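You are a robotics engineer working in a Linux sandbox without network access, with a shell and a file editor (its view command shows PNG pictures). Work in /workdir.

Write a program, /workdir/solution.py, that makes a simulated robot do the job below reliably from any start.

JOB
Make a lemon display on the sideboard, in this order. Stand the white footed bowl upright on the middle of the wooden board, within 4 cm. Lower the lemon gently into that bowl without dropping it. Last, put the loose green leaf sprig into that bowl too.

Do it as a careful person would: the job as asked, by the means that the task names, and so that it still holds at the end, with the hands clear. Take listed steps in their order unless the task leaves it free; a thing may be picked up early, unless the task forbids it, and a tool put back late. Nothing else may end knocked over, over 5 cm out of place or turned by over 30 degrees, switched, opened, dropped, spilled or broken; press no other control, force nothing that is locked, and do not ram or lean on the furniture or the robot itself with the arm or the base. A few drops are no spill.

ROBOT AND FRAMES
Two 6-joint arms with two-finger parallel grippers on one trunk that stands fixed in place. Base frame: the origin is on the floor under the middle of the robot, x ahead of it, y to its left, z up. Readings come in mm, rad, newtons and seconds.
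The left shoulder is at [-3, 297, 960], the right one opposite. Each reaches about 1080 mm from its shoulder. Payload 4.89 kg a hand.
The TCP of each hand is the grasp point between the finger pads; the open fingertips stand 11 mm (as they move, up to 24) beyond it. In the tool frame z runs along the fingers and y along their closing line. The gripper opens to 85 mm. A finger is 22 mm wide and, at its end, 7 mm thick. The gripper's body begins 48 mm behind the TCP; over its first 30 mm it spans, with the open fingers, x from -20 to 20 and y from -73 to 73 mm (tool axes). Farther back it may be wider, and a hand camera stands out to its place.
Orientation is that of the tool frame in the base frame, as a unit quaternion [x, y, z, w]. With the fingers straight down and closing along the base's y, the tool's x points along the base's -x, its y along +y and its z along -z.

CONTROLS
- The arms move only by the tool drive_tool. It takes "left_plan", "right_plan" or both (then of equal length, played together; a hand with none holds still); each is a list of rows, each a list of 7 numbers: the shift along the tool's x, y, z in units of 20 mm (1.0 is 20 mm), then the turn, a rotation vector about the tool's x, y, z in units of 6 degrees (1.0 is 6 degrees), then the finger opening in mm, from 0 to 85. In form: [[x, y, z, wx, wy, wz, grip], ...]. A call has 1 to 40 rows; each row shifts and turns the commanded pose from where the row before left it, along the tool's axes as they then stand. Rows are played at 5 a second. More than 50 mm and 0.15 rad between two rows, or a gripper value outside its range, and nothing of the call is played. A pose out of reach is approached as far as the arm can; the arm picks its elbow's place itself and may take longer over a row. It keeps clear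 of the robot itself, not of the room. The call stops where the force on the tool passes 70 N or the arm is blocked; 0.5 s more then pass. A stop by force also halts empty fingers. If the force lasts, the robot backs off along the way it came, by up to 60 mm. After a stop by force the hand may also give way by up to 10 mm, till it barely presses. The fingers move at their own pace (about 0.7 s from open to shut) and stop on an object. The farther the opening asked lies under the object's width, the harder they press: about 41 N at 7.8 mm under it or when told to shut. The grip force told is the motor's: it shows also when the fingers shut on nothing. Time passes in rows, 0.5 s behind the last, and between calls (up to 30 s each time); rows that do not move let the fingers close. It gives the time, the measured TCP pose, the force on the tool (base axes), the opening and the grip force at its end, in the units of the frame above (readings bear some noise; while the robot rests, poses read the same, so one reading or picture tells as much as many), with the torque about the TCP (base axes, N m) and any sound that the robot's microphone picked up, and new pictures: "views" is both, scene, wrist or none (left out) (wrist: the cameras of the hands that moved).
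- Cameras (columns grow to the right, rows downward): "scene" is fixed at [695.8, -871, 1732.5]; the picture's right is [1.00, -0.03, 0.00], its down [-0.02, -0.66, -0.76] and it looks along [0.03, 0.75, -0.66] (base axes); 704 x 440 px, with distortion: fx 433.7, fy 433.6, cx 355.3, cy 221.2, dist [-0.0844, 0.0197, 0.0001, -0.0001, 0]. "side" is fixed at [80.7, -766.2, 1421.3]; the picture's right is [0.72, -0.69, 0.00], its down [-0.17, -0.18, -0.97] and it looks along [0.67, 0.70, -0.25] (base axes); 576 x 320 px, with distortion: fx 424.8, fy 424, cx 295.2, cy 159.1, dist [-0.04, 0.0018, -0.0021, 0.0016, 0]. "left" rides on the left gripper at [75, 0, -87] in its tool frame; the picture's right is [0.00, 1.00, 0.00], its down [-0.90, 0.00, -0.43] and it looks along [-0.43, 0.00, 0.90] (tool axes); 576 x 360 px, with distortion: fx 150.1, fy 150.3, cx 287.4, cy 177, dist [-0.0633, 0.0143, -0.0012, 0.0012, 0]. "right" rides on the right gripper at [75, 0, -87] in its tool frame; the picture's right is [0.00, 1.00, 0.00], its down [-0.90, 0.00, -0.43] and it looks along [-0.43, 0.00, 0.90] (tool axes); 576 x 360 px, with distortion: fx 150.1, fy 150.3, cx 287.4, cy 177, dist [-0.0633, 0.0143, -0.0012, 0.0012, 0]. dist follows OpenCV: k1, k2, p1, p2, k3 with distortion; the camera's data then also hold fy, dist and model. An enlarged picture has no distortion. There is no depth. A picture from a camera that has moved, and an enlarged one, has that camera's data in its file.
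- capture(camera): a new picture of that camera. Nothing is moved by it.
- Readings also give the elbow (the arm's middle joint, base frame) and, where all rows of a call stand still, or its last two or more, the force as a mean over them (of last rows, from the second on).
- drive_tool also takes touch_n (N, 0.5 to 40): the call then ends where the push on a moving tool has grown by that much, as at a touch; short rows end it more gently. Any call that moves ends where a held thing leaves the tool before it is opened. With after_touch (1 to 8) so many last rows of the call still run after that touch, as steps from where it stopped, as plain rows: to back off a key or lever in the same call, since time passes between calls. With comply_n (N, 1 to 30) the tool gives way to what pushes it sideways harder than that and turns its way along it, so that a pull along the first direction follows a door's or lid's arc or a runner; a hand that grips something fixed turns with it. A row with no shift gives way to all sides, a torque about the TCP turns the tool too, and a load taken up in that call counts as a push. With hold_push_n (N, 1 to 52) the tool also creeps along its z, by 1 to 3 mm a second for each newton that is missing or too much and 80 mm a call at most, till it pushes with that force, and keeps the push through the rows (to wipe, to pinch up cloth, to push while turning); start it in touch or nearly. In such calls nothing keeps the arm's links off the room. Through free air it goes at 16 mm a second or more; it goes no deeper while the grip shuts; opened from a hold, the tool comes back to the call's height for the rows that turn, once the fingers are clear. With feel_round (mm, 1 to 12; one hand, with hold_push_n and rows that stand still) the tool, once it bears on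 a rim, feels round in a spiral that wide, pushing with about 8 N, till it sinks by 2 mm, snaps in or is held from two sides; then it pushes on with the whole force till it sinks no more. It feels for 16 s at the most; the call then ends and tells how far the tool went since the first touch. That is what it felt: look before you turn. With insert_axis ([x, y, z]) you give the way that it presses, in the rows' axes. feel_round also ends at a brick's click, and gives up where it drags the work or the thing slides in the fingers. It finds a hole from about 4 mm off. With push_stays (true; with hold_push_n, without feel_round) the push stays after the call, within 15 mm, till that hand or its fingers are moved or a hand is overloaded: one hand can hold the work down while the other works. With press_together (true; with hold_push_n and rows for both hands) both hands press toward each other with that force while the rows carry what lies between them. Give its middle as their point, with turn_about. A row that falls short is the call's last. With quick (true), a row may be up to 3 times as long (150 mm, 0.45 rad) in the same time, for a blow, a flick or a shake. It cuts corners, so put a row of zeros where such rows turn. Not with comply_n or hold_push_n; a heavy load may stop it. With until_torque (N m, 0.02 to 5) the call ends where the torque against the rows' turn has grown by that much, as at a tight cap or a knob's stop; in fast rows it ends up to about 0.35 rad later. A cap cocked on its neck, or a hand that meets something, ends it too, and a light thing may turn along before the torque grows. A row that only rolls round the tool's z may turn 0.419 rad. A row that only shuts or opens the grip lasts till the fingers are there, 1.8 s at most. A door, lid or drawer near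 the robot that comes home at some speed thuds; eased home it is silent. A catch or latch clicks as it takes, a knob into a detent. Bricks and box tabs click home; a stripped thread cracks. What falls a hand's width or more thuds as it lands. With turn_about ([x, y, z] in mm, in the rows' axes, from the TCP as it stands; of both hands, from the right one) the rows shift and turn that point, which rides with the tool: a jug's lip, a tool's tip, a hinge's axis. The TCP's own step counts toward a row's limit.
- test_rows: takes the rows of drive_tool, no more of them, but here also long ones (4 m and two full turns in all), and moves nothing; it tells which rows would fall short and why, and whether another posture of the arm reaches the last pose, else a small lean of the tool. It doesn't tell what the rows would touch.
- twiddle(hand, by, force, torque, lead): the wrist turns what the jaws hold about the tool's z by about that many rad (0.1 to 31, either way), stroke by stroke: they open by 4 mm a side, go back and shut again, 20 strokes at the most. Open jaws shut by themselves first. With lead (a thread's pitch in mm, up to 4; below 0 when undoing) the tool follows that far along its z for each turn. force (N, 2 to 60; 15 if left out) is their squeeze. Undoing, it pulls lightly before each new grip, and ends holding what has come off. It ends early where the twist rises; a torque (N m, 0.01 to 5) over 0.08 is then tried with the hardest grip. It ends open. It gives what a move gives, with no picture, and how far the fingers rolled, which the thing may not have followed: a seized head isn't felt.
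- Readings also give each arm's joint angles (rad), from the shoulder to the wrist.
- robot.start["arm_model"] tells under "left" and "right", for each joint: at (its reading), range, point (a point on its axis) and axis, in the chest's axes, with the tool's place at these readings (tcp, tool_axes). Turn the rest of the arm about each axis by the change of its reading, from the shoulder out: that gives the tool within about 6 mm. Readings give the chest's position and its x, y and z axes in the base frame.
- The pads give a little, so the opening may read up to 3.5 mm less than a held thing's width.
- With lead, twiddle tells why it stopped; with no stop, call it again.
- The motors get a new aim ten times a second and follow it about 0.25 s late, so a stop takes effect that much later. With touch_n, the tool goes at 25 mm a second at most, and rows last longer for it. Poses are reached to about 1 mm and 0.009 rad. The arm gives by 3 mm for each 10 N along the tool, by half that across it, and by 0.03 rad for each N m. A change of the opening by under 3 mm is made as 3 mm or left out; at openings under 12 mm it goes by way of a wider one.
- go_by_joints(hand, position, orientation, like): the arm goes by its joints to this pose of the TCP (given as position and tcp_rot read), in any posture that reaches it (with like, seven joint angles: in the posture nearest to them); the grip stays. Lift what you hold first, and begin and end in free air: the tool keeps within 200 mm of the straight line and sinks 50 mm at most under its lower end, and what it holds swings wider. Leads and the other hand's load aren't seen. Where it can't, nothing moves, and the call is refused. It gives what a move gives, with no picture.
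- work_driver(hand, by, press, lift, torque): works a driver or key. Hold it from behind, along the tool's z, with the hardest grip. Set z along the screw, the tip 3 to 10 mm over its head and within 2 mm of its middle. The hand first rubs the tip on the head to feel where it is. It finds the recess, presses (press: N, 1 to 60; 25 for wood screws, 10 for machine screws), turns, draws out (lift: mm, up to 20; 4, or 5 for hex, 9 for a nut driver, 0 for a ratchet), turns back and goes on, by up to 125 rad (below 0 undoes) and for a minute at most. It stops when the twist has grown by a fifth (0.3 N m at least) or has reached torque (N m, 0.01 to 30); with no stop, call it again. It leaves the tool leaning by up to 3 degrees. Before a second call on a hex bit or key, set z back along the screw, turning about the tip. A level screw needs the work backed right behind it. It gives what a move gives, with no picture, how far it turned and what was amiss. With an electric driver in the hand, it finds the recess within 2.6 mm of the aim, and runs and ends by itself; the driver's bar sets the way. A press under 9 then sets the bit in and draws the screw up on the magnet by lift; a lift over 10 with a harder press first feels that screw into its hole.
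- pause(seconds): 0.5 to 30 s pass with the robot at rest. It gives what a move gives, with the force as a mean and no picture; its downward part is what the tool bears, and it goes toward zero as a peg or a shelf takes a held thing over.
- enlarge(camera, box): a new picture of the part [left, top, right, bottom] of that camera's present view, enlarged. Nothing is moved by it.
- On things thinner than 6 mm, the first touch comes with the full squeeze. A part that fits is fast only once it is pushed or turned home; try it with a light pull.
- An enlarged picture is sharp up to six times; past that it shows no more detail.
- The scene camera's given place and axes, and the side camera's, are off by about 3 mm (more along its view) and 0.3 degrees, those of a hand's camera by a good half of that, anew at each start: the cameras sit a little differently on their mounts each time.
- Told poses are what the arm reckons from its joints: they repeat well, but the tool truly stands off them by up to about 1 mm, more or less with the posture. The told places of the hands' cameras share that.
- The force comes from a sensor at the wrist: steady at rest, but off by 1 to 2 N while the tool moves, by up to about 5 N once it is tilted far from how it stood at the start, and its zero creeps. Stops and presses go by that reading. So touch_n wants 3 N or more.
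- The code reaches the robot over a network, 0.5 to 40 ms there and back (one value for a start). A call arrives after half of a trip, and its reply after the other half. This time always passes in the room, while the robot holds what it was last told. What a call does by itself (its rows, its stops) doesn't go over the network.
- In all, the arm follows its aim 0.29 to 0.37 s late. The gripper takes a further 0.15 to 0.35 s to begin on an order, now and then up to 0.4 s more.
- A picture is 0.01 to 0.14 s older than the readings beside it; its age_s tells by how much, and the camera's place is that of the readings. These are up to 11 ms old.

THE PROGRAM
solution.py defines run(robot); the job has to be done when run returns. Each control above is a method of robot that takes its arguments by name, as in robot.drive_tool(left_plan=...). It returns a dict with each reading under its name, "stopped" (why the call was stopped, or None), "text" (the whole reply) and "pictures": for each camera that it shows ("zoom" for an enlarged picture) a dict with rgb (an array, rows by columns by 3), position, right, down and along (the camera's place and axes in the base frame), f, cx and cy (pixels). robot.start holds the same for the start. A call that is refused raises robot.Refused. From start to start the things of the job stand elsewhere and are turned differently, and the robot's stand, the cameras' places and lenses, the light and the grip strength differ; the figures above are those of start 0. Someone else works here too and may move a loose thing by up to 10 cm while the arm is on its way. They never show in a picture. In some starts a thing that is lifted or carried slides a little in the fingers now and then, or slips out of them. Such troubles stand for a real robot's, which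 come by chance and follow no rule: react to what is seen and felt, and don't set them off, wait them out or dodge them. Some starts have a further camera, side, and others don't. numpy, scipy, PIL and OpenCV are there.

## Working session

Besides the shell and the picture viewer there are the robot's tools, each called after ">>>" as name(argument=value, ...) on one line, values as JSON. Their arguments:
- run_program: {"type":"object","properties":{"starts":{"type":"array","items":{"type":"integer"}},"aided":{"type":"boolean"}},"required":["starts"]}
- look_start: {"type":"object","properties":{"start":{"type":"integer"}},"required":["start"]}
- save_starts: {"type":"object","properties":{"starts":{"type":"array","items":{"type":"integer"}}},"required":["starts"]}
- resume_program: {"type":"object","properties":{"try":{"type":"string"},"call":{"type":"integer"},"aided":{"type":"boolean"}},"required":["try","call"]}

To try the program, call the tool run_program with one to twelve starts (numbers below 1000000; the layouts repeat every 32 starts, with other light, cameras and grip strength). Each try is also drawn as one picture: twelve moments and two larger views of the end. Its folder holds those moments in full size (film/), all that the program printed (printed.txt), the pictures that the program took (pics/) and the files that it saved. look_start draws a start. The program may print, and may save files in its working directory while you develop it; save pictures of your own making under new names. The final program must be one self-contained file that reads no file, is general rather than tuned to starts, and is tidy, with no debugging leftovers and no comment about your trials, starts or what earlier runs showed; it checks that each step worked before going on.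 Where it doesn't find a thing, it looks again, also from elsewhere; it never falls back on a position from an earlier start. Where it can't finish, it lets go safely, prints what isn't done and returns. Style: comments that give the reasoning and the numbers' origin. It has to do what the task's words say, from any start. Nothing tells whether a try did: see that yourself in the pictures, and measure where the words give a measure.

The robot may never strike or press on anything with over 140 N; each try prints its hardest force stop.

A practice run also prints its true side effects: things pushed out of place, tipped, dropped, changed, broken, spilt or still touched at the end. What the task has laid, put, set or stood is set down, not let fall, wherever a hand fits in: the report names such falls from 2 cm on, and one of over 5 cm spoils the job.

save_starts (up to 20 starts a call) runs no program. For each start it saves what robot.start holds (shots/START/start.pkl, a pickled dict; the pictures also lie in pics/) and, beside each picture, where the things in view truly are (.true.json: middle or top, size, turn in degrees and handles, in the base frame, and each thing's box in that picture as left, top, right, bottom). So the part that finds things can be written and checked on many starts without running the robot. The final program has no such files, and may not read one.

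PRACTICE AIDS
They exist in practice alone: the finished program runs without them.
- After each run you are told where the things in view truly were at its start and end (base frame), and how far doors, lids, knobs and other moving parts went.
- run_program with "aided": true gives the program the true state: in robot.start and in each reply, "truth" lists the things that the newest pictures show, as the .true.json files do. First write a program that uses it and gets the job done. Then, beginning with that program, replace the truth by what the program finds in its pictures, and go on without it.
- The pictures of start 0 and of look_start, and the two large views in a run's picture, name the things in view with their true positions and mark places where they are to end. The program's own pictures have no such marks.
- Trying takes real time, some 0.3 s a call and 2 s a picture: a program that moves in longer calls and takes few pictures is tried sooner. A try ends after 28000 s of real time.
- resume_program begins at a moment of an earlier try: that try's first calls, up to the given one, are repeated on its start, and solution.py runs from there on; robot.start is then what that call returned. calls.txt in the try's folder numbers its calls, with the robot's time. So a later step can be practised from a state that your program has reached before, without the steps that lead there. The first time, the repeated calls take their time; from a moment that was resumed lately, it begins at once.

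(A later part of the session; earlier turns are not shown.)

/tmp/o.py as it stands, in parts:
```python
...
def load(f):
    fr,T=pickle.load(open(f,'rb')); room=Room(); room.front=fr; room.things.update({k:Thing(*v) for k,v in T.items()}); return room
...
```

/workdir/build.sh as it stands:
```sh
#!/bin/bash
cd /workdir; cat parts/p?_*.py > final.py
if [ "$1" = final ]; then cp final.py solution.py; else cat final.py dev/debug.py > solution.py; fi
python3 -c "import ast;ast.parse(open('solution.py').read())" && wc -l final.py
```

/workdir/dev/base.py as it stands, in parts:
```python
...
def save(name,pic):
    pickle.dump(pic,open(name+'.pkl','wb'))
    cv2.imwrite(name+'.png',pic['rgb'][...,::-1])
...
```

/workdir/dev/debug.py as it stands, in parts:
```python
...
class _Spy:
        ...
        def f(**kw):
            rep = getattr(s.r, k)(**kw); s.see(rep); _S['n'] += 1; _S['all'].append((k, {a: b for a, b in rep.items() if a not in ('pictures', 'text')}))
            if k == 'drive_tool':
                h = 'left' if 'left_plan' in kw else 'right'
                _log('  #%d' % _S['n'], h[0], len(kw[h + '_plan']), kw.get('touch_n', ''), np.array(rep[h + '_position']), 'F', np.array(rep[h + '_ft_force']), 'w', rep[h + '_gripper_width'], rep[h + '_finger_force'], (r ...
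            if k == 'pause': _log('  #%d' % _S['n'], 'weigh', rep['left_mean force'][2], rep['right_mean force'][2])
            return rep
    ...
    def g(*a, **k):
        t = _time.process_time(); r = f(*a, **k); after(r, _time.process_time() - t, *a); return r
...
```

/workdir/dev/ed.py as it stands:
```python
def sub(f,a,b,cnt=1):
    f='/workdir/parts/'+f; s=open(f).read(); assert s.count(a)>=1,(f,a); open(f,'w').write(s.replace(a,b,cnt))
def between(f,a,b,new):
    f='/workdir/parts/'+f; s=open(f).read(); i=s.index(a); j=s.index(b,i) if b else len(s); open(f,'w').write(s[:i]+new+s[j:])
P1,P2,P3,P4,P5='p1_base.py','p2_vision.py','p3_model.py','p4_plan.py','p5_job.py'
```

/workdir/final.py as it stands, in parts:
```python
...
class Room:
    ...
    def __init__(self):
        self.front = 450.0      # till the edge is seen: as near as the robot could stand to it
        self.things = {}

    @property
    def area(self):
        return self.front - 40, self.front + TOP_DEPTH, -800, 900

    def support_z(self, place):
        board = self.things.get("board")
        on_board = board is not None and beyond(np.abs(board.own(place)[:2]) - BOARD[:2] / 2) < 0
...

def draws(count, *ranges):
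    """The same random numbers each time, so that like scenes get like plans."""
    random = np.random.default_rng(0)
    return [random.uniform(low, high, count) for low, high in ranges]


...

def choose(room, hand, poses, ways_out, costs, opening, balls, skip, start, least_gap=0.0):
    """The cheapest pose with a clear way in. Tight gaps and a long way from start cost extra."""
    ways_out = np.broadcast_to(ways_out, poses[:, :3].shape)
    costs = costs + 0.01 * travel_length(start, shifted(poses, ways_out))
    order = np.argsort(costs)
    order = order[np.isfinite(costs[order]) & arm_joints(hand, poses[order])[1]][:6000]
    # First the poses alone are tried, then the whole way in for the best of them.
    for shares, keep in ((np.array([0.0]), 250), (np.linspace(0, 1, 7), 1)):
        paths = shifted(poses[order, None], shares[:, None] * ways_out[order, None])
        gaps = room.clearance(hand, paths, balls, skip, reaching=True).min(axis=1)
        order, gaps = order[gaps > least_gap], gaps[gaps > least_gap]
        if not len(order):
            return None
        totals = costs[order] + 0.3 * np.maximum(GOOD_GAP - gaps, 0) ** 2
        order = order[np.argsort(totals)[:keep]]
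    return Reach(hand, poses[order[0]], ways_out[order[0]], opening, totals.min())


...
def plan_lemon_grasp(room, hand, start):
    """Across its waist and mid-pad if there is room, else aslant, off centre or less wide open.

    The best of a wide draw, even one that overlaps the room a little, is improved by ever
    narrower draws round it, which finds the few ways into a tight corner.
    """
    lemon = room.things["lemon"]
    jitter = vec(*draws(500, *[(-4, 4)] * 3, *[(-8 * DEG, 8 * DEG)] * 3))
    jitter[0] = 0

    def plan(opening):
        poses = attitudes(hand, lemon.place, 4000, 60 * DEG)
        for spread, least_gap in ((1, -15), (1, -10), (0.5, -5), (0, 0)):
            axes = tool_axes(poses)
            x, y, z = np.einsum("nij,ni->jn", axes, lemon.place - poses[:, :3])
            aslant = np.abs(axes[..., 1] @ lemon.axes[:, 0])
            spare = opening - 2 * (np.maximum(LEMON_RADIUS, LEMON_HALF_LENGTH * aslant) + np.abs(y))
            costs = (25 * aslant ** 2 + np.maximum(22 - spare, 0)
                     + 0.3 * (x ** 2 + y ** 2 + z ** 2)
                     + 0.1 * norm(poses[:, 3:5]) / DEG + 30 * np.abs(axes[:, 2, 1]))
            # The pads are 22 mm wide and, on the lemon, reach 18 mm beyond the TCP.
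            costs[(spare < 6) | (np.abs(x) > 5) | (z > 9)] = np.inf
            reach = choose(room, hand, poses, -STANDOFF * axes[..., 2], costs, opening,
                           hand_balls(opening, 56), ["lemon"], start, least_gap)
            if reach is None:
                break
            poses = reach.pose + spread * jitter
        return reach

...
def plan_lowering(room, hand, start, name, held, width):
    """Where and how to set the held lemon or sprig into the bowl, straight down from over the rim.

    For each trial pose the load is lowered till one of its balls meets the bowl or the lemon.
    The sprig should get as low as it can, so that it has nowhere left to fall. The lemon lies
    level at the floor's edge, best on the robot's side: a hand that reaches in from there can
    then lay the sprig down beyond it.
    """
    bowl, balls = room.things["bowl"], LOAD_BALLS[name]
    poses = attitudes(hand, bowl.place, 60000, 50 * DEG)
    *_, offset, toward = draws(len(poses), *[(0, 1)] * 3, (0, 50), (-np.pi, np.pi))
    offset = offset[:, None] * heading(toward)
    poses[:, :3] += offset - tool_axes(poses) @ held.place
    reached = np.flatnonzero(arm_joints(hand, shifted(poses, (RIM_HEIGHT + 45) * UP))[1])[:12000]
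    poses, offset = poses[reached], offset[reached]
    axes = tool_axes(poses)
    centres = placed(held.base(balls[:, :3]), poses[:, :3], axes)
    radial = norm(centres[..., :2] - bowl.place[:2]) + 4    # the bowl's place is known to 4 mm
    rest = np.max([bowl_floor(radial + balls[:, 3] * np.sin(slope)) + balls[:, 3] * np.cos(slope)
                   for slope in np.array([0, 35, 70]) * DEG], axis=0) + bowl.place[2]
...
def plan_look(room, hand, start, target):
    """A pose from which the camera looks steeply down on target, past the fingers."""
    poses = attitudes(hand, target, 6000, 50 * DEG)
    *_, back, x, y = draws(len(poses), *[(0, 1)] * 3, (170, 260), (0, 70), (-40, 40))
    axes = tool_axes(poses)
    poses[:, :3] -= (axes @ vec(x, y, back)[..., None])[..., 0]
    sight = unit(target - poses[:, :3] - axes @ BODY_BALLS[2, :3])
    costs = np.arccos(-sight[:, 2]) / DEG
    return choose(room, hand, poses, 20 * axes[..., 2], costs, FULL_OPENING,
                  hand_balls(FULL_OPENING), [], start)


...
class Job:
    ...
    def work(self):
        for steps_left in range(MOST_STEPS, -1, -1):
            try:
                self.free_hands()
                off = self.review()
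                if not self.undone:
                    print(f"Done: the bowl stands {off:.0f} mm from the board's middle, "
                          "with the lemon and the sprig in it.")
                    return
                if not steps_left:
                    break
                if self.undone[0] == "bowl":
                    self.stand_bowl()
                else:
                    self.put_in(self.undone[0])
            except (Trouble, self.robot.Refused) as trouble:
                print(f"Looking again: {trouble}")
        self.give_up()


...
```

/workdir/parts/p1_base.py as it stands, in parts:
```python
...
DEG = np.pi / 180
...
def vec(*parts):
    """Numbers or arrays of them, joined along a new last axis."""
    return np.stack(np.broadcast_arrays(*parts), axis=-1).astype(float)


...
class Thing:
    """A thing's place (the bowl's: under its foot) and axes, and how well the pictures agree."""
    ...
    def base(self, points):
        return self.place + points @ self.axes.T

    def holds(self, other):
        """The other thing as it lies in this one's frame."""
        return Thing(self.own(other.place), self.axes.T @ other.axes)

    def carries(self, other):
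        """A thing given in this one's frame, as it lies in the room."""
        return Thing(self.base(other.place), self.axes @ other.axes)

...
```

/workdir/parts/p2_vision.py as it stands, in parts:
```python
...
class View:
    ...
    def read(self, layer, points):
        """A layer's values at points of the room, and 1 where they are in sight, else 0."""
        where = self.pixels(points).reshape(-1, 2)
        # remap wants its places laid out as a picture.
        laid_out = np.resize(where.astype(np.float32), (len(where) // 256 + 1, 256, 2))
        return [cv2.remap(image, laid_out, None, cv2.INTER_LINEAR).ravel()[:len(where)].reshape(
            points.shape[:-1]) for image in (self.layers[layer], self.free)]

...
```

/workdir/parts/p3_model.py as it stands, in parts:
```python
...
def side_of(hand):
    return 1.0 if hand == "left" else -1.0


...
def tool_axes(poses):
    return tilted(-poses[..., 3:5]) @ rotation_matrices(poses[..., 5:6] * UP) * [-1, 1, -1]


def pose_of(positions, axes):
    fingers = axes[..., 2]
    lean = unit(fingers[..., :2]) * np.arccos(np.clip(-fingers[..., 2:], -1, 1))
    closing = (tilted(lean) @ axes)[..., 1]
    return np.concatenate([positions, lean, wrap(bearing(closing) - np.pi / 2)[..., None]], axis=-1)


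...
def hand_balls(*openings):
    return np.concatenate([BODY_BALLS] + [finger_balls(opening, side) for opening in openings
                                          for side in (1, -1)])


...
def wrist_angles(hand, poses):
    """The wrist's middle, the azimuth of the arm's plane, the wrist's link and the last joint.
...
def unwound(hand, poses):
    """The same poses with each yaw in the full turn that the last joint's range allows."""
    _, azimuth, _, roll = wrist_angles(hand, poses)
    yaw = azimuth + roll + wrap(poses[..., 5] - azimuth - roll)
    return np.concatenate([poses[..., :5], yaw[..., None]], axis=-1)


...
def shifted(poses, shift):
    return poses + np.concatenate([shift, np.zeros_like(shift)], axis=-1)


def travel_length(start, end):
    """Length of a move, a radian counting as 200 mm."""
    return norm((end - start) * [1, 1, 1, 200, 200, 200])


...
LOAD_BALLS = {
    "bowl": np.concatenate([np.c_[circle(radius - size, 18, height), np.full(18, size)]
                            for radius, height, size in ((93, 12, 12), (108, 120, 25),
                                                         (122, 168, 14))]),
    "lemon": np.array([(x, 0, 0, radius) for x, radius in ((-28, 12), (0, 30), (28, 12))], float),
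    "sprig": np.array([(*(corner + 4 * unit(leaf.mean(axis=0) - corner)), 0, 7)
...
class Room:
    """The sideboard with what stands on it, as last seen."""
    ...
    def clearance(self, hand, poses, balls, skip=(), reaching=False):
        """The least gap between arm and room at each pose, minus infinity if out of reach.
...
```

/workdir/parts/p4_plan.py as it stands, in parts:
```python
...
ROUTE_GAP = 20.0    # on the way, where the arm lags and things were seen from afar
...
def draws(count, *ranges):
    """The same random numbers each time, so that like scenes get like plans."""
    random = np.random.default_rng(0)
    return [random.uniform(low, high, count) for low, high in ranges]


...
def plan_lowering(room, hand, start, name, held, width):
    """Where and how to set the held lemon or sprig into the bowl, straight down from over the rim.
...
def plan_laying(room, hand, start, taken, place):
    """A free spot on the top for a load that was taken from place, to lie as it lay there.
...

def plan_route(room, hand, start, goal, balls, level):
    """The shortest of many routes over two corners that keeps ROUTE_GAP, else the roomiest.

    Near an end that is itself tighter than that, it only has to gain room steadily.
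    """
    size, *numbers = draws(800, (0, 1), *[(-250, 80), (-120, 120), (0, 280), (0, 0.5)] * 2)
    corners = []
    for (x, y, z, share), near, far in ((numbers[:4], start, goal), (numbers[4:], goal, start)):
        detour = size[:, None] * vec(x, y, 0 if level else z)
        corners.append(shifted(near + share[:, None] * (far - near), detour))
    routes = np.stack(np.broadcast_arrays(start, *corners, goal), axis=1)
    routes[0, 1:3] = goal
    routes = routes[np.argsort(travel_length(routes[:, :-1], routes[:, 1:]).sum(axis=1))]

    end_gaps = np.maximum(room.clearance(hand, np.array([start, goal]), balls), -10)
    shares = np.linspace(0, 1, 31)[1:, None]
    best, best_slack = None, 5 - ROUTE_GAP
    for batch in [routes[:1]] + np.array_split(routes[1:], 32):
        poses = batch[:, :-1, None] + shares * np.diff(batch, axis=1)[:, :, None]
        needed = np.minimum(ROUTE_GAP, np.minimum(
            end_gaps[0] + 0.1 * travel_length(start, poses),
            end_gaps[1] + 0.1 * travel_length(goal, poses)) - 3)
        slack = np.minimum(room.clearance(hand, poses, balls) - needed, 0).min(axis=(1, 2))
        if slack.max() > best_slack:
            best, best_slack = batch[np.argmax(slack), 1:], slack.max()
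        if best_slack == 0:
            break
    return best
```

```bash
cd /workdir; grep "plan" runs/022_start135/log.txt | sed -n '5,11p' | cut -c1-120; cat > dev/rt.py <<'E'
import sys,glob,pickle,time
exec(''.join(open(f'/workdir/parts/{p}').read() for p in ('p1_base.py','p2_vision.py','p3_model.py','p4_plan.py')))
np.set_printoptions(precision=0,suppress=True,linewidth=200)
d='/workdir/runs/022_start135'
front,th=pickle.load(open(sorted(glob.glob(d+'/room*.pkl'))[-1],'rb'))
room=Room(); room.front=front; room.things.update({k:Thing(*v) for k,v in th.items()})
A=pickle.load(open(d+'/all.pkl','rb'))
def P(r): return unwound('left',pose_of(np.array(r['left_position']),Rotation.from_quat(r['left_tcp_rot']).as_matrix()))
start=P(A[61][1]); g=P(A[60][1]); lem=room.things.pop('lemon'); held=Thing(g[:3],tool_axes(g)).holds(lem)
L=LOAD_BALLS['lemon']; balls=np.vstack([hand_balls(58),np.c_[held.base(L[:,:3]),L[:,3]]])
r=plan_lowering(room,'left',start,'lemon',held,58.4); goal=r.hover
print(front,start[:3],start[3:]/DEG,goal[:3],goal[3:]/DEG,room.clearance('left',np.array([start,goal]),balls))
path=start+np.linspace(0,1,13)[:,None]*(goal-start)
print(room.clearance('left',path,balls)); print(wrist_angles('left',path)[3]/DEG)
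for dv in ((-100,0,0),(-200,0,0),(-300,0,0),(-200,0,100),(-300,0,150),(-200,-100,50)):
    print(dv,room.clearance('left',shifted(start,np.linspace(0,1,9)[:,None]*dv),balls))
for k,v in room.things.items(): print(k,v.place,end='; ')
t=time.time(); print(plan_route(room,'left',start,goal,balls,False),time.time()-t)
E
python3 dev/rt.py
```

```text
 70.8 plan [942. 284. 944.] [  9.   6. 148.] open 85 cost 17 gap 11 t0.1
 70.8 plan [943. 283. 945.] [  9.   7. 152.] open 77 cost 23 gap 11 t0.1
 70.8 plan [943. 283. 945.] [  9.   7. 152.] open 70 cost 30 gap 12 t0.1
 97.2 plan [944. 286. 944.] [  9.   4. 146.] open 85 cost 13 gap 10 t0.1
 97.2 plan [945. 286. 944.] [  9.   8. 150.] open 77 cost 19 gap 12 t0.1
 97.2 plan [945. 286. 944.] [  9.   8. 150.] open 70 cost 26 gap 12 t0.1
123.0 plan [ 644.   50. 1063.] [-11.   1. 132.] open 72 cost 108 gap 8 t0.6
554.0 [ 929.  279. 1031.] [  9.   4. 146.] [ 647.   23. 1170.] [ 6.  2. 28.] [13. 56.]
[ 13.   2. -10. -22. -31. -16.  -9. -29. -10.  19.  47.  59.  56.]
[148. 139. 131. 123. 115. 107.  99.  91.  83.  75.  68.  60.  53.]
(-100, 0, 0) [13.  7.  3.  3.  3.  3.  4. 10. 17.]
(-200, 0, 0) [13.  3.  3.  4. 17. 29. 46. 57. 56.]
(-300, 0, 0) [13.  3.  4. 22. 46. 57. 58. 50. 48.]
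(-200, 0, 100) [ 13.   1. -12. -24. -24.  -2.  23.  45.  69.]
(-300, 0, 150) [ 13.  -5. -24. -14.  23.  57.  81.  95. 113.]
(-200, -100, 50) [ 13.   7.   1.  -5.  -6.   7.  -5. -16. -13.]
board [696.  34. 925.]; sprig [698. 356. 923.]; toaster [901. 488. 914.]; timer [998.  97. 966.]; jar [1032.  -61. 1086.]; bowl [691.  35. 936.]; None 3.1560282707214355
```

```bash
cd /workdir; cp parts/p4_plan.py /tmp/p4_old.py; python3 - <<'E'
import sys; sys.path.insert(0,'dev')
s=open('parts/p4_plan.py').read()
i=s.index('def plan_route(')
s=s[:i]+'''def plan_route(room, hand, start, goal, balls, level):
    """The shortest of many routes over two corners that keeps ROUTE_GAP, else the roomiest.

    Near an end that is itself tighter than that, it only has to gain room steadily. While no
    route keeps the gap, the corners of the best one are shaken, by less each time.
    """
    size, *numbers = draws(600, (0, 1), *[(-300, 80), (-120, 120), (-1, 1), (0, 0.7)] * 2)
    corners = []
    for (x, y, rise, share), near, far in ((numbers[:4], start, goal), (numbers[4:], goal, start)):
        # Half of the detours stay level and many hardly turn: so a hand leaves the shelf's shadow.
        detour = size[:, None] * vec(x, y, 0 if level else 280 * np.maximum(rise, 0))
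        corners.append(shifted(near + share[:, None] ** 2 * (far - near), detour))
    routes = np.stack(np.broadcast_arrays(start, *corners, goal), axis=1)
    routes[0, 1:3] = goal

    end_gaps = np.maximum(room.clearance(hand, np.array([start, goal]), balls), -10)
    shares = np.linspace(0, 1, 31)[1:, None]
    shake = np.outer((0, 1, 1, 0), (60, 60, 0, 0, 0, 0.4) if level else (60, 60, 40, 0.2, 0.2, 0.4))
    random = np.random.default_rng(0)
    best, best_slack = None, -np.inf
    for spread in (1, 1, 0.7, 0.5, 0.3, 0.2, 0):
        routes = routes[np.argsort(travel_length(routes[:, :-1], routes[:, 1:]).sum(axis=1))]
        for batch in np.split(routes, range(1, len(routes), 25)):
            poses = batch[:, :-1, None] + shares * np.diff(batch, axis=1)[:, :, None]
            needed = np.minimum(ROUTE_GAP, np.minimum(
                end_gaps[0] + 0.1 * travel_length(start, poses),
                end_gaps[1] + 0.1 * travel_length(goal, poses)) - 3)
            slack = np.minimum(room.clearance(hand, poses, balls) - needed, 0).min(axis=(1, 2))
            if best is None or slack.max() > best_slack:
                best, best_slack = batch[np.argmax(slack)], slack.max()
            if best_slack == 0:
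                return best[1:]
        routes = best + spread * shake * random.uniform(-1, 1, (120, 4, 6))
    return best[1:] if best_slack > 5 - ROUTE_GAP else None
'''
open('parts/p4_plan.py','w').write(s)
E
python3 dev/rt.py | tail -3
cat > dev/rb.py <<'E'
import sys,glob,pickle,time,re
exec(''.join(open(f'/workdir/parts/{p}').read() for p in ('p1_base.py','p2_vision.py','p3_model.py','p4_plan.py')))
new=plan_route
o=open('/tmp/p4_old.py').read(); exec(o[o.index('def plan_route('):]); old=plan_route
def tool(p): return Thing(p[:3],tool_axes(p))
def st(hand): return np.array([600,380,1370,.52,-.31,0])*[1,side_of(hand),1,1,side_of(hand),1]
rooms={}
for d in sorted(glob.glob('/workdir/runs/0[12]*')):
    fs=sorted(glob.glob(d+'/room*.pkl'))
    if len(fs)>1:
        front,th=pickle.load(open(fs[1],'rb'))
        if 'lemon' in th and 'sprig' in th and th['lemon'][0][2]<980 and abs(th['bowl'][0][2]-936)<3: rooms[int(d.split('start')[1].split('_')[0])%32]=(front,th)
def ev(f,room,hand,a,b,balls):
    t=time.process_time(); r=f(room,hand,a,b,balls,False); t=time.process_time()-t
    if r is None: return (-99,0,t)
    R=np.vstack([a,r]); p=R[:-1,None]+np.linspace(0,1,100)[:,None]*np.diff(R,axis=0)[:,None]
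    e=np.maximum(room.clearance(hand,np.array([a,b]),balls),-10)
    need=np.minimum(20,np.minimum(e[0]+.1*travel_length(a,p),e[1]+.1*travel_length(b,p))-3)
    return (min((room.clearance(hand,p,balls)-need).min(),0),travel_length(R[:-1],R[1:]).sum(),t)
res=[]
for k in sorted(rooms)[int(sys.argv[1])::2]:
    front,th=rooms[k]; room=Room(); room.front=front; room.things.update({n:Thing(*v) for n,v in th.items()})
    for name,planner,w in (('lemon',plan_lemon_grasp,58),('sprig',plan_sprig_grasp,32)):
        t=room.things[name]; hand='left'; g=planner(room,hand,st(hand))
        if g is None: print(k,name,'nograsp'); break
        pairs=[(st(hand),g.hover,hand_balls(85))]
        res.append((k,name,'in',ev(old,room,hand,*pairs[0]),ev(new,room,hand,*pairs[0])))
        held=tool(g.pose).holds(t); del room.things[name]
        L=LOAD_BALLS[name]; balls=np.vstack([hand_balls(w),np.c_[held.base(L[:,:3]),L[:,3]]])
        r=plan_lowering(room,hand,g.hover,name,held,w) or plan_laying(room,hand,g.hover,g,t.place)
        res.append((k,name,'out',ev(old,room,hand,g.hover,r.hover,balls),ev(new,room,hand,g.hover,r.hover,balls)))
        room.things[name]=tool(r.pose).carries(held)
print(len(rooms),len(res),'mean len',np.mean([r[3][1] for r in res]),np.mean([r[4][1] for r in res]),'max t',max(r[4][2] for r in res))
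for r in res:
    if min(r[3][0],r[4][0])<-2.5: print(*r[:3],'old %.0f'%r[3][0],'new %.0f len %.0f'%r[4][:2],end=' | ')
print()
E
(python3 dev/rb.py 0 > /tmp/a0 2>&1 &  python3 dev/rb.py 1 > /tmp/a1 2>&1; wait); cat /tmp/a0 /tmp/a1
```

```text
board [696.  34. 925.]; sprig [698. 356. 923.]; toaster [901. 488. 914.]; timer [998.  97. 966.]; jar [1032.  -61. 1086.]; bowl [691.  35. 936.]; [[ 884.  243. 1024.    0.    0.    2.]
 [ 379.  143. 1382.   -0.    0.   -0.]
 [ 647.   23. 1170.    0.    0.    0.]] 3.445568084716797
32 64 mean len 514.4843419092745 515.2611064534296 max t 1.7095132000000035

32 64 mean len 521.2582819898377 548.0430668472491 max t 3.1189430290000004
5 lemon in old -6 new 0 len 799 | 5 lemon out old -3 new 0 len 728 | 7 lemon in old -14 new 0 len 868 | 7 lemon out old -99 new 0 len 1316 | 
```

```bash
cd /workdir; python3 - <<'E'
import sys; sys.path.insert(0,'dev')
from ed import *
between(P4,'def draws(count, *ranges):','def choose(','''def draws(dice, count, *ranges):
    return [dice.uniform(low, high, count) for low, high in ranges]


def attitudes(dice, hand, place, count, most_lean):
    """Poses at one place with any yaw and any lean up to the given one."""
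    lean, toward, yaw = draws(dice, count, (0, most_lean), (-np.pi, np.pi), (-np.pi, np.pi))
    return unwound(hand, vec(*place, lean * np.cos(toward), lean * np.sin(toward), yaw))


''')
sub(P4,'''    lemon = room.things["lemon"]
    jitter = vec(*draws(500, *[(-4, 4)] * 3, *[(-8 * DEG, 8 * DEG)] * 3))
''','''    lemon, dice = room.things["lemon"], room.dice()
    jitter = vec(*draws(dice, 500, *[(-4, 4)] * 3, *[(-8 * DEG, 8 * DEG)] * 3))
''')
sub(P4,'attitudes(hand, lemon.place, 4000, 60 * DEG)','attitudes(dice, hand, lemon.place, 4000, 60 * DEG)')
sub(P4,'''    bowl, balls = room.things["bowl"], LOAD_BALLS[name]
    poses = attitudes(hand, bowl.place, 60000, 50 * DEG)
    *_, offset, toward = draws(len(poses), *[(0, 1)] * 3, (0, 50), (-np.pi, np.pi))
''','''    bowl, balls, dice = room.things["bowl"], LOAD_BALLS[name], room.dice()
    poses = attitudes(dice, hand, bowl.place, 60000, 50 * DEG)
    offset, toward = draws(dice, len(poses), (0, 50), (-np.pi, np.pi))
''')
sub(P4,'''    poses = attitudes(hand, target, 6000, 50 * DEG)
    *_, back, x, y = draws(len(poses), *[(0, 1)] * 3, (170, 260), (0, 70), (-40, 40))
''','''    dice = room.dice()
    poses = attitudes(dice, hand, target, 6000, 50 * DEG)
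    back, x, y = draws(dice, len(poses), (170, 260), (0, 70), (-40, 40))
''')
sub(P4,'''    size, *numbers = draws(600,''','''    dice = room.dice()
    size, *numbers = draws(dice, 600,''')
sub(P4,'''    random = np.random.default_rng(0)
    best, best_slack = None, -np.inf''','''    best, best_slack = None, -np.inf''')
sub(P4,'shake * random.uniform','shake * dice.uniform')
sub(P3,'''        self.things = {}

''','''        self.things = {}
        self.setbacks = 0

    def dice(self):
        """The same random numbers till a step fails: a plan stays put, a retry gets a new one."""
        return np.random.default_rng(self.setbacks)

''')
sub(P3,'self.setbacks = 0','self.failures = 0'); sub(P3,'default_rng(self.setbacks)','default_rng(self.failures)')
sub(P5,'''                print(f"Looking again: {trouble}")
''','''                print(f"Looking again: {trouble}")
                self.room.failures += 1
''')
E
./build.sh; awk 'length>100{print FILENAME":"FNR": "$0}' parts/*.py; python3 dev/joint3.py | cut -c1-8,20-; python3 - <<'E'
from PIL import Image
import glob
im=Image.open('/workdir/runs/022_start130/film.png'); print(im.size); w,h=im.size
im.crop((0,int(h*0.55),w,h)).resize((1100,int(1100*h*0.45/w))).save('/workdir/v.png')
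E
```

```text
1481 final.py
start26  lemon [-46.  -3. 124.] c100 g9 sprig c132 h16
start30  lemon [-29. -36. 124.] c107 g7 sprig c130 h17
start31  lemon [-28.  39. 126.] c109 g9 sprig c128 h13
start33 .] PASS lemon [-49.  -6. 124.] c101 g9 PASS sprig c125 h12
start35  lemon [-49.   5. 128.] c116 g12 sprig c123 h10
start36  lemon [-49.  -3. 128.] c115 g11 sprig c126 h12
start37  lemon [-49.  -3. 129.] c114 g11 sprig c123 h10
start38  lemon [-32.  33. 128.] c124 g8 sprig c129 h14
start40  lemon [-49.   5. 127.] c100 g11 sprig c128 h14
start41  lemon [-43.  15. 124.] c95 g10 sprig c131 h16
start44  lemon [-49.   5. 124.] c96 g7 sprig c129 h14
start47  lemon [-49.  -3. 127.] c112 g11 sprig c129 h13
(1280, 1000)
```

View /workdir/v.png

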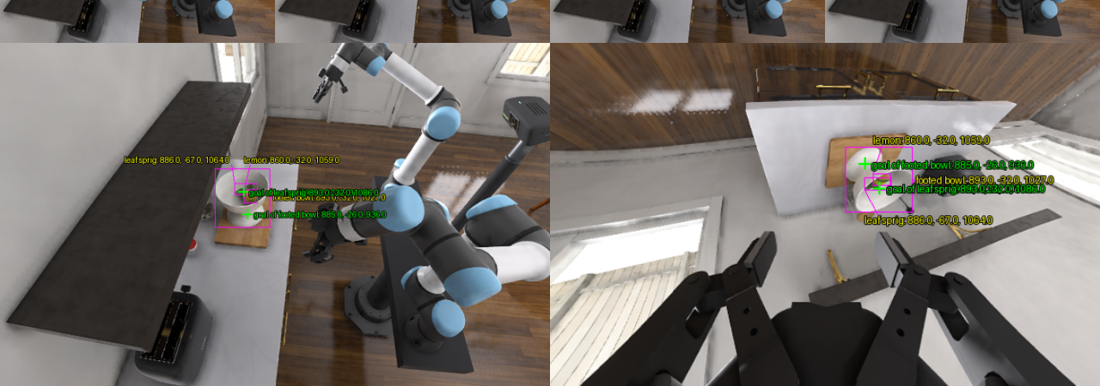

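>>> run_program(starts=[167,141,142,143,144,145,146,147,148,149,150,151])

```text
start 167: the program ran to its end; ended at 244 s after 117 calls; force stops 0; side effects: none; picture: runs/023_start167/film.png
truly, at the start (base frame, mm): footed bowl middle [819.0, -306.0, 1005.0], turned 173.0 degrees; chopping board top [693.0, 37.0, 936.0], turned -171.0 degrees; lemon middle [945.0, 287.0, 943.0], turned 31.0 degrees; leaf sprig middle [698.0, 359.0, 921.0], turned -61.0 degrees
truly, at the end (base frame, mm): footed bowl middle [694.0, 37.0, 1027.0], turned 175.0 degrees; chopping board top [693.0, 37.0, 936.0], turned -171.0 degrees; lemon middle [642.0, 32.0, 1061.0], turned -23.0 degrees; leaf sprig middle [725.0, 39.0, 1040.0], turned 91.0 degrees
truly, parts that move: right sideboard drawer slides from 0 (shut) to 330 (open) mm: 0 at the start, 0 to 0 on the way, 0 at the end; dial turns from 0 (shut) to 355 (open) degrees: 0 at the start, 0 to 0 on the way, 0 at the end; toaster lever slides from 0 (shut) to 76 (open) mm: -0 at the start, -0 to -0 on the way, -0 at the end; toaster browning dial turns from 0 (shut) to 250 (open) degrees: 99.8 at the start, 99.8 to 99.8 on the way, 99.8 at the end; left sideboard drawer slides from 0 (shut) to 330 (open) mm: 0 at the start, 0 to 0 on the way, 0 at the end; toaster cancel button slides from 0 (shut) to 2 (open) mm: -0 at the start, -0 to -0 on the way, -0 at the end
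Done: the bowl stands 5 mm from the board's middle, with the lemon and the sprig in it.
time 243.5 calls 117

start 141: the program ran to its end; ended at 228 s after 111 calls; force stops 0; side effects: none; picture: runs/023_start141/film.png
truly, at the start (base frame, mm): footed bowl middle [730.0, -472.0, 1005.0], turned 0.0 degrees; chopping board top [705.0, -82.0, 936.0], turned -104.0 degrees; lemon middle [870.0, 154.0, 943.0], turned 173.0 degrees; leaf sprig middle [700.0, 353.0, 921.0], turned 125.0 degrees
truly, at the end (base frame, mm): footed bowl middle [710.0, -80.0, 1027.0], turned -1.0 degrees; chopping board top [705.0, -82.0, 936.0], turned -104.0 degrees; lemon middle [676.0, -126.0, 1060.0], turned 177.0 degrees; leaf sprig middle [740.0, -74.0, 1040.0], turned 106.0 degrees
truly, parts that move: right sideboard drawer slides from 0 (shut) to 330 (open) mm: 0 at the start, 0 to 0 on the way, 0 at the end; dial turns from 0 (shut) to 355 (open) degrees: 0 at the start, 0 to 0 on the way, 0 at the end; toaster browning dial turns from 0 (shut) to 250 (open) degrees: 100 at the start, 100 to 100 on the way, 100 at the end; toaster lever slides from 0 (shut) to 76 (open) mm: -0 at the start, -0 to -0 on the way, -0 at the end; toaster cancel button slides from 0 (shut) to 2 (open) mm: -0 at the start, -0 to -0 on the way, -0 at the end; left sideboard drawer slides from 0 (shut) to 330 (open) mm: 0 at the start, 0 to 0 on the way, 0 at the end
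Done: the bowl stands 1 mm from the board's middle, with the lemon and the sprig in it.
time 227.5 calls 111

start 142: the program ran to its end; ended at 236 s after 111 calls; force stops 0; side effects: none; picture: runs/023_start142/film.png
truly, at the start (base frame, mm): footed bowl middle [788.0, -346.0, 1005.0], turned -173.0 degrees; chopping board top [749.0, 10.0, 936.0], turned 78.0 degrees; lemon middle [848.0, 418.0, 943.0], turned -24.0 degrees; leaf sprig middle [655.0, 480.0, 921.0], turned -92.0 degrees
truly, at the end (base frame, mm): footed bowl middle [748.0, 8.0, 1027.0], turned -173.0 degrees; chopping board top [749.0, 10.0, 936.0], turned 77.0 degrees; lemon middle [703.0, 19.0, 1059.0], turned -96.0 degrees; leaf sprig middle [764.0, -1.0, 1043.0], turned -64.0 degrees
truly, parts that move: right sideboard drawer slides from 0 (shut) to 330 (open) mm: 0 at the start, 0 to 0 on the way, 0 at the end; dial turns from 0 (shut) to 355 (open) degrees: 0 at the start, 0 to 0 on the way, 0 at the end; toaster browning dial turns from 0 (shut) to 250 (open) degrees: 100 at the start, 100 to 100 on the way, 100 at the end; toaster lever slides from 0 (shut) to 76 (open) mm: -0 at the start, -0 to -0 on the way, -0 at the end; left sideboard drawer slides from 0 (shut) to 330 (open) mm: 0 at the start, 0 to 0 on the way, 0 at the end; toaster cancel button slides from 0 (shut) to 2 (open) mm: -0 at the start, -0 to -0 on the way, -0 at the end
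Done: the bowl stands 6 mm from the board's middle, with the lemon and the sprig in it.
time 235.0 calls 111

start 143: the program ran to its end; ended at 248 s after 116 calls; force stops 0; side effects: none; picture: runs/023_start143/film.png
truly, at the start (base frame, mm): footed bowl middle [767.0, -430.0, 1005.0], turned 179.0 degrees; chopping board top [760.0, -10.0, 936.0], turned 90.0 degrees; lemon middle [950.0, 331.0, 943.0], turned 49.0 degrees; leaf sprig middle [691.0, 487.0, 921.0], turned 178.0 degrees
truly, at the end (base frame, mm): footed bowl middle [768.0, -17.0, 1027.0], turned 178.0 degrees; chopping board top [760.0, -10.0, 936.0], turned 90.0 degrees; lemon middle [712.0, -28.0, 1060.0], turned 24.0 degrees; leaf sprig middle [774.0, -21.0, 1039.0], turned -63.0 degrees
truly, parts that move: right sideboard drawer slides from 0 (shut) to 330 (open) mm: 0 at the start, 0 to 0 on the way, 0 at the end; dial turns from 0 (shut) to 355 (open) degrees: 0 at the start, 0 to 0 on the way, 0 at the end; toaster cancel button slides from 0 (shut) to 2 (open) mm: -0 at the start, -0 to -0 on the way, -0 at the end; toaster browning dial turns from 0 (shut) to 250 (open) degrees: 100 at the start, 100 to 100 on the way, 100 at the end; toaster lever slides from 0 (shut) to 76 (open) mm: -0 at the start, -0 to -0 on the way, -0 at the end; left sideboard drawer slides from 0 (shut) to 330 (open) mm: 0 at the start, 0 to 0 on the way, 0 at the end
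Done: the bowl stands 10 mm from the board's middle, with the lemon and the sprig in it.
time 247.4 calls 116

start 144: the program ran to its end; ended at 240 s after 119 calls; force stops 0; side effects: none; picture: runs/023_start144/film.png
truly, at the start (base frame, mm): footed bowl middle [741.0, -229.0, 1005.0], turned 176.0 degrees; chopping board top [743.0, 157.0, 936.0], turned 178.0 degrees; lemon middle [752.0, 318.0, 942.0], turned 124.0 degrees; leaf sprig middle [690.0, 636.0, 921.0], turned 176.0 degrees
truly, at the end (base frame, mm): footed bowl middle [751.0, 147.0, 1027.0], turned -179.0 degrees; chopping board top [743.0, 157.0, 936.0], turned 178.0 degrees; lemon middle [703.0, 140.0, 1059.0], turned 89.0 degrees; leaf sprig middle [779.0, 150.0, 1042.0], turned 81.0 degrees
truly, parts that move: right sideboard drawer slides from 0 (shut) to 330 (open) mm: 0 at the start, 0 to 0 on the way, 0 at the end; dial turns from 0 (shut) to 355 (open) degrees: 0 at the start, 0 to 0 on the way, 0 at the end; toaster browning dial turns from 0 (shut) to 250 (open) degrees: 100 at the start, 100 to 100 on the way, 100 at the end; toaster lever slides from 0 (shut) to 76 (open) mm: -0 at the start, -0 to -0 on the way, -0 at the end; left sideboard drawer slides from 0 (shut) to 330 (open) mm: 0 at the start, 0 to 0 on the way, 0 at the end
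Done: the bowl stands 11 mm from the board's middle, with the lemon and the sprig in it.
time 239.3 calls 119

start 145: the program ran to its end; ended at 230 s after 116 calls; force stops 0; side effects: none; picture: runs/023_start145/film.png
truly, at the start (base frame, mm): footed bowl middle [841.0, -400.0, 1005.0], turned 7.0 degrees; chopping board top [799.0, -90.0, 936.0], turned 0.0 degrees; lemon middle [812.0, 373.0, 943.0], turned 81.0 degrees; leaf sprig middle [695.0, 256.0, 921.0], turned 85.0 degrees
truly, at the end (base frame, mm): footed bowl middle [800.0, -90.0, 1027.0], turned 10.0 degrees; lemon middle [795.0, -136.0, 1061.0], turned -130.0 degrees; leaf sprig middle [763.0, -73.0, 1051.0], turned -108.0 degrees
truly, parts that move: right sideboard drawer slides from 0 (shut) to 330 (open) mm: 0 at the start, 0 to 0 on the way, 0 at the end; toaster cancel button slides from 0 (shut) to 2 (open) mm: -0 at the start, -0 to -0 on the way, -0 at the end; toaster browning dial turns from 0 (shut) to 250 (open) degrees: 100 at the start, 100 to 100 on the way, 100 at the end; toaster lever slides from 0 (shut) to 76 (open) mm: -0 at the start, -0 to -0 on the way, -0 at the end; left sideboard drawer slides from 0 (shut) to 330 (open) mm: 0 at the start, 0 to 0 on the way, 0 at the end; dial turns from 0 (shut) to 355 (open) degrees: 0 at the start, 0 to 0 on the way, 0 at the end
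Done: the bowl stands 5 mm from the board's middle, with the lemon and the sprig in it.
time 229.1 calls 116

start 146: the program ran to its end; ended at 251 s after 118 calls; force stops 0; side effects: none; picture: runs/023_start146/film.png
truly, at the start (base frame, mm): footed bowl middle [915.0, -295.0, 1005.0], turned 93.0 degrees; chopping board top [778.0, 124.0, 936.0], turned 168.0 degrees; lemon middle [870.0, 304.0, 942.0], turned 159.0 degrees; leaf sprig middle [664.0, 437.0, 921.0], turned -4.0 degrees
truly, at the end (base frame, mm): footed bowl middle [779.0, 122.0, 1027.0], turned 94.0 degrees; chopping board top [778.0, 124.0, 936.0], turned 168.0 degrees; lemon middle [729.0, 124.0, 1059.0], turned 97.0 degrees; leaf sprig middle [792.0, 113.0, 1042.0], turned -81.0 degrees
truly, parts that move: right sideboard drawer slides from 0 (shut) to 330 (open) mm: 0 at the start, 0 to 0 on the way, 0 at the end; dial turns from 0 (shut) to 355 (open) degrees: 0 at the start, 0 to 0 on the way, 0 at the end; toaster lever slides from 0 (shut) to 76 (open) mm: -0 at the start, -0 to -0 on the way, -0 at the end; toaster browning dial turns from 0 (shut) to 250 (open) degrees: 100 at the start, 100 to 100 on the way, 100 at the end; left sideboard drawer slides from 0 (shut) to 330 (open) mm: 0 at the start, 0 to 0 on the way, 0 at the end; toaster cancel button slides from 0 (shut) to 2 (open) mm: -0 at the start, -0 to -0 on the way, -0 at the end
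Done: the bowl stands 4 mm from the board's middle, with the lemon and the sprig in it.
time 249.9 calls 118

start 147: the program ran to its end; ended at 213 s after 109 calls; force stops 0; side effects: none; picture: runs/023_start147/film.png
truly, at the start (base frame, mm): footed bowl middle [769.0, -368.0, 1005.0], turned 103.0 degrees; chopping board top [707.0, -13.0, 936.0], turned 88.0 degrees; lemon middle [838.0, 585.0, 943.0], turned -23.0 degrees; leaf sprig middle [668.0, 426.0, 921.0], turned 37.0 degrees
truly, at the end (base frame, mm): footed bowl middle [706.0, -12.0, 1027.0], turned 99.0 degrees; chopping board top [707.0, -13.0, 936.0], turned 88.0 degrees; lemon middle [661.0, 5.0, 1059.0], turned -46.0 degrees; leaf sprig middle [730.0, -30.0, 1039.0], turned 55.0 degrees
truly, parts that move: right sideboard drawer slides from 0 (shut) to 330 (open) mm: 0 at the start, 0 to 0 on the way, 0 at the end; toaster lever slides from 0 (shut) to 76 (open) mm: -0 at the start, -0 to -0 on the way, -0 at the end; toaster cancel button slides from 0 (shut) to 2 (open) mm: -0 at the start, -0 to -0 on the way, -0 at the end; toaster browning dial turns from 0 (shut) to 250 (open) degrees: 100 at the start, 100 to 100 on the way, 100 at the end; left sideboard drawer slides from 0 (shut) to 330 (open) mm: 0 at the start, 0 to 0 on the way, 0 at the end; dial turns from 0 (shut) to 355 (open) degrees: 0 at the start, 0 to 0 on the way, 0 at the end
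Done: the bowl stands 3 mm from the board's middle, with the lemon and the sprig in it.
time 212.4 calls 109

start 148: the program ran to its end; ended at 231 s after 107 calls; force stops 0; side effects: none; picture: runs/023_start148/film.png
truly, at the start (base frame, mm): footed bowl middle [784.0, -355.0, 1005.0], turned 139.0 degrees; chopping board top [774.0, 30.0, 936.0], turned 90.0 degrees; lemon middle [931.0, 233.0, 942.0], turned 114.0 degrees; leaf sprig middle [786.0, 375.0, 921.0], turned -7.0 degrees
truly, at the end (base frame, mm): footed bowl middle [775.0, 23.0, 1027.0], turned 144.0 degrees; chopping board top [774.0, 30.0, 936.0], turned 90.0 degrees; lemon middle [726.0, 31.0, 1060.0], turned 76.0 degrees; leaf sprig middle [788.0, 15.0, 1042.0], turned -81.0 degrees
truly, parts that move: right sideboard drawer slides from 0 (shut) to 330 (open) mm: 0 at the start, 0 to 0 on the way, 0 at the end; dial turns from 0 (shut) to 355 (open) degrees: 0 at the start, 0 to 0 on the way, 0 at the end; toaster browning dial turns from 0 (shut) to 250 (open) degrees: 100 at the start, 100 to 100 on the way, 100 at the end; toaster lever slides from 0 (shut) to 76 (open) mm: -0 at the start, -0 to -0 on the way, -0 at the end; left sideboard drawer slides from 0 (shut) to 330 (open) mm: 0 at the start, 0 to 0 on the way, 0 at the end; toaster cancel button slides from 0 (shut) to 2 (open) mm: -0 at the start, -0 to -0 on the way, -0 at the end
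Done: the bowl stands 9 mm from the board's middle, with the lemon and the sprig in it.
time 230.2 calls 107

start 149: the program ran to its end; ended at 350 s after 156 calls; force stops 0; side effects: none; picture: runs/023_start149/film.png
truly, at the start (base frame, mm): footed bowl middle [845.0, -390.0, 1005.0], turned 177.0 degrees; chopping board top [832.0, -93.0, 936.0], turned 9.0 degrees; lemon middle [961.0, 296.0, 943.0], turned 5.0 degrees; leaf sprig middle [728.0, 175.0, 921.0], turned 146.0 degrees
truly, at the end (base frame, mm): footed bowl middle [833.0, -88.0, 1027.0], turned 179.0 degrees; chopping board top [832.0, -93.0, 936.0], turned 9.0 degrees; lemon middle [781.0, -73.0, 1060.0], turned -1.0 degrees; leaf sprig middle [841.0, -93.0, 1041.0], turned -68.0 degrees
truly, parts that move: right sideboard drawer slides from 0 (shut) to 330 (open) mm: 0 at the start, 0 to 0 on the way, 0 at the end; dial turns from 0 (shut) to 355 (open) degrees: 0 at the start, 0 to 0 on the way, 0 at the end; toaster cancel button slides from 0 (shut) to 2 (open) mm: -0 at the start, -0 to -0 on the way, -0 at the end; toaster browning dial turns from 0 (shut) to 250 (open) degrees: 100 at the start, 100 to 100 on the way, 100 at the end; toaster lever slides from 0 (shut) to 76 (open) mm: -0 at the start, -0 to -0 on the way, -0 at the end; left sideboard drawer slides from 0 (shut) to 330 (open) mm: 0 at the start, 0 to 0 on the way, 0 at the end
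Looking again: there is no room to take the lemon
Done: the bowl stands 6 mm from the board's middle, with the lemon and the sprig in it.
time 349.2 calls 156

start 150: the program ran to its end; ended at 226 s after 108 calls; force stops 0; side effects: none; picture: runs/023_start150/film.png
truly, at the start (base frame, mm): footed bowl middle [797.0, -366.0, 1005.0], turned -78.0 degrees; chopping board top [664.0, -20.0, 936.0], turned 90.0 degrees; lemon middle [805.0, 295.0, 943.0], turned 111.0 degrees; leaf sprig middle [689.0, 417.0, 921.0], turned -124.0 degrees
truly, at the end (base frame, mm): footed bowl middle [667.0, -28.0, 1027.0], turned -78.0 degrees; chopping board top [664.0, -20.0, 936.0], turned 90.0 degrees; lemon middle [621.0, -61.0, 1060.0], turned 100.0 degrees; leaf sprig middle [697.0, -18.0, 1040.0], turned 115.0 degrees
truly, parts that move: right sideboard drawer slides from 0 (shut) to 330 (open) mm: 0 at the start, 0 to 0 on the way, 0 at the end; toaster lever slides from 0 (shut) to 76 (open) mm: -0 at the start, -0 to -0 on the way, -0 at the end; toaster cancel button slides from 0 (shut) to 2 (open) mm: -0 at the start, -0 to -0 on the way, -0 at the end; toaster browning dial turns from 0 (shut) to 250 (open) degrees: 100 at the start, 100 to 100 on the way, 100 at the end; dial turns from 0 (shut) to 355 (open) degrees: 0 at the start, 0 to 0 on the way, 0 at the end; left sideboard drawer slides from 0 (shut) to 330 (open) mm: 0 at the start, 0 to 0 on the way, 0 at the end
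Done: the bowl stands 9 mm from the board's middle, with the lemon and the sprig in it.
time 225.4 calls 108

start 151: the program ran to its end; ended at 225 s after 117 calls; force stops 0; side effects: none; picture: runs/023_start151/film.png
truly, at the start (base frame, mm): footed bowl middle [917.0, -353.0, 1005.0], turned 162.0 degrees; chopping board top [760.0, -5.0, 936.0], turned 90.0 degrees; lemon middle [904.0, 339.0, 942.0], turned 21.0 degrees; leaf sprig middle [735.0, 493.0, 921.0], turned 73.0 degrees
truly, at the end (base frame, mm): footed bowl middle [757.0, -6.0, 1027.0], turned 159.0 degrees; chopping board top [760.0, -5.0, 936.0], turned 90.0 degrees; lemon middle [717.0, -5.0, 1059.0], turned -121.0 degrees; leaf sprig middle [789.0, -4.0, 1042.0], turned 78.0 degrees
truly, parts that move: right sideboard drawer slides from 0 (shut) to 330 (open) mm: 0 at the start, 0 to 0 on the way, 0 at the end; toaster cancel button slides from 0 (shut) to 2 (open) mm: -0 at the start, -0 to -0 on the way, -0 at the end; toaster browning dial turns from 0 (shut) to 250 (open) degrees: 100 at the start, 100 to 100 on the way, 100 at the end; toaster lever slides from 0 (shut) to 76 (open) mm: -0 at the start, -0 to -0 on the way, -0 at the end; dial turns from 0 (shut) to 355 (open) degrees: 0 at the start, 0 to 0 on the way, 0 at the end; left sideboard drawer slides from 0 (shut) to 330 (open) mm: 0 at the start, 0 to 0 on the way, 0 at the end
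Done: the bowl stands 7 mm from the board's middle, with the lemon and the sprig in it.
time 224.8 calls 117
```

```bash
cd /workdir; grep -v '^ *[0-9.]*   #' runs/023_start149/log.txt | grep -n TROUBLE -B9 -A13 | cut -c1-140; python3 dev/sm.py 023 | cut -c10-130 | sed 's#/0##g'
```

```text
35-116.7 plan [902. 200. 945.] [12. 13. 93.] open 85 cost 33 gap 37 t0.1
36-129.0 lowered short 0.4
37-140.3 find bowl [831. -86. 936.] m0.64 t4.8
38-140.3 board [834. -90. 925.] m0.77
39-140.3 find lemon [901. 200. 944.] m0.73 t0.7
40-140.3 find sprig [730. 174. 923.] m0.67 t3.3
41-140.3 room 652.0 {'toaster': ([1001.0, 491.0], 1.0), 'timer': ([1099.0, 100.0], 0.79), 'jar': ([1099.0, -144.0], 0.67)}
42-140.3 plan [897. 202. 949.] [ 57.   9. -22.] open 77 cost 105 gap 0 t0.0
43-161.1 find lemon [905. 201. 944.] m0.76 t0.2
44:161.1 TROUBLE there is no room to take the lemon
45-171.1 find bowl [831. -86. 936.] m0.64 t4.4
46-171.1 board [834. -90. 925.] m0.76
47-171.1 find lemon [901. 200. 944.] m0.73 t0.7
48-171.1 find sprig [730. 174. 923.] m0.67 t3.3
49-171.1 room 652.0 {'toaster': ([1002.0, 491.0], 1.0), 'timer': ([1099.0, 99.0], 0.78), 'jar': ([1099.0, -145.0], 0.67)}
50-171.1 plan [899. 200. 944.] [ 57.   9. 182.] open 85 cost 65 gap 4 t0.0
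51-193.6 find lemon [904. 200. 944.] m0.80 t0.1
52-193.6 plan [897. 199. 943.] [ 57.   8. 176.] open 85 cost 67 gap 5 t0.0
53-199.8 find lemon [903. 199. 944.] m0.77 t0.1
54-215.7 plan [ 784.  -81. 1065.] [10.  1. -4.] open 83 cost 99 gap 13 t0.6
55-215.7 lowering lemon right cost 99 [ 784.  -81. 1065.] [10.  1. -4.]
56-215.7 plan [ 829. -128. 1061.] [ 15. -41. 107.] open 83 cost 110 gap 9 t0.6
57-215.7 lowering lemon left cost 110 [ 829. -128. 1061.] [ 15. -41. 107.]
141 bowl 0.33 board 0.52 lemon 0.55 sprig 0.68 gap 5 low 5.0 -9.2
:heldNone
:heldNone
142 bowl 0.40 board 0.61 sprig 0.60 lemon 0.58 held 0.49 gap 8 low 2.1 -12.7
143 bowl 0.42 board 0.59 sprig 0.64 lemon 0.56 held 0.45 gap 10 low 1.6 -5.2
:heldNone
3 #59 l 1 [955. 328. 944.] F [-1. -1. 2.] w 64.0 0.1 stopped in row 1 (left hand): the held thing left the tool 
9:sprigNone
144 bowl 0.38 board 0.65 sprig 0.62 lemon 0.67 held 0.42 gap 6 low 4.4 -1.2
145 bowl 0.41 board 0.61 sprig 0.64 lemon 0.62 held 0.50 gap 7 low 5.8 -6.0
146 bowl 0.34 board 0.59 lemon 0.54 sprig 0.62 held 0.48 gap 8 low 5.0 1.6
147 bowl 0.45 board 0.56 lemon 0.60 sprig 0.62 held 0.48 gap 8 low 0.7 -3.8
4 #57 l 1 [840. 583. 944.] F [-1. 0. 0.] w 62.4 3.6 stopped in row 1 (left hand): the held thing left the tool 
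148 bowl 0.36 board 0.60 lemon 0.53 sprig 0.61 held 0.45 gap 10 low -1.2 -1.9
149 bowl 0.33 board 0.64 lemon 0.59 sprig 0.64 held 0.47 gap 0 low 0.4 3.1 1.6
1 TROUBLE there is no room to take the lemon
6 #99 r 1 [898. 199. 945.] F [0. 4. 1.] w 70.3 0.7 stopped in row 1 (right hand): the held thing left the tool 
150 bowl 0.44 board 0.59 lemon 0.58 sprig 0.64 held 0.50 gap 10 low 3.7 -10.0
151 bowl 0.41 board 0.62 lemon 0.62 sprig 0.61 held 0.49 gap 8 low 4.8 -1.9
167 bowl 0.39 board 0.55 sprig 0.67 lemon 0.58 held 0.46 gap 9 low 0.5 -9.7
```

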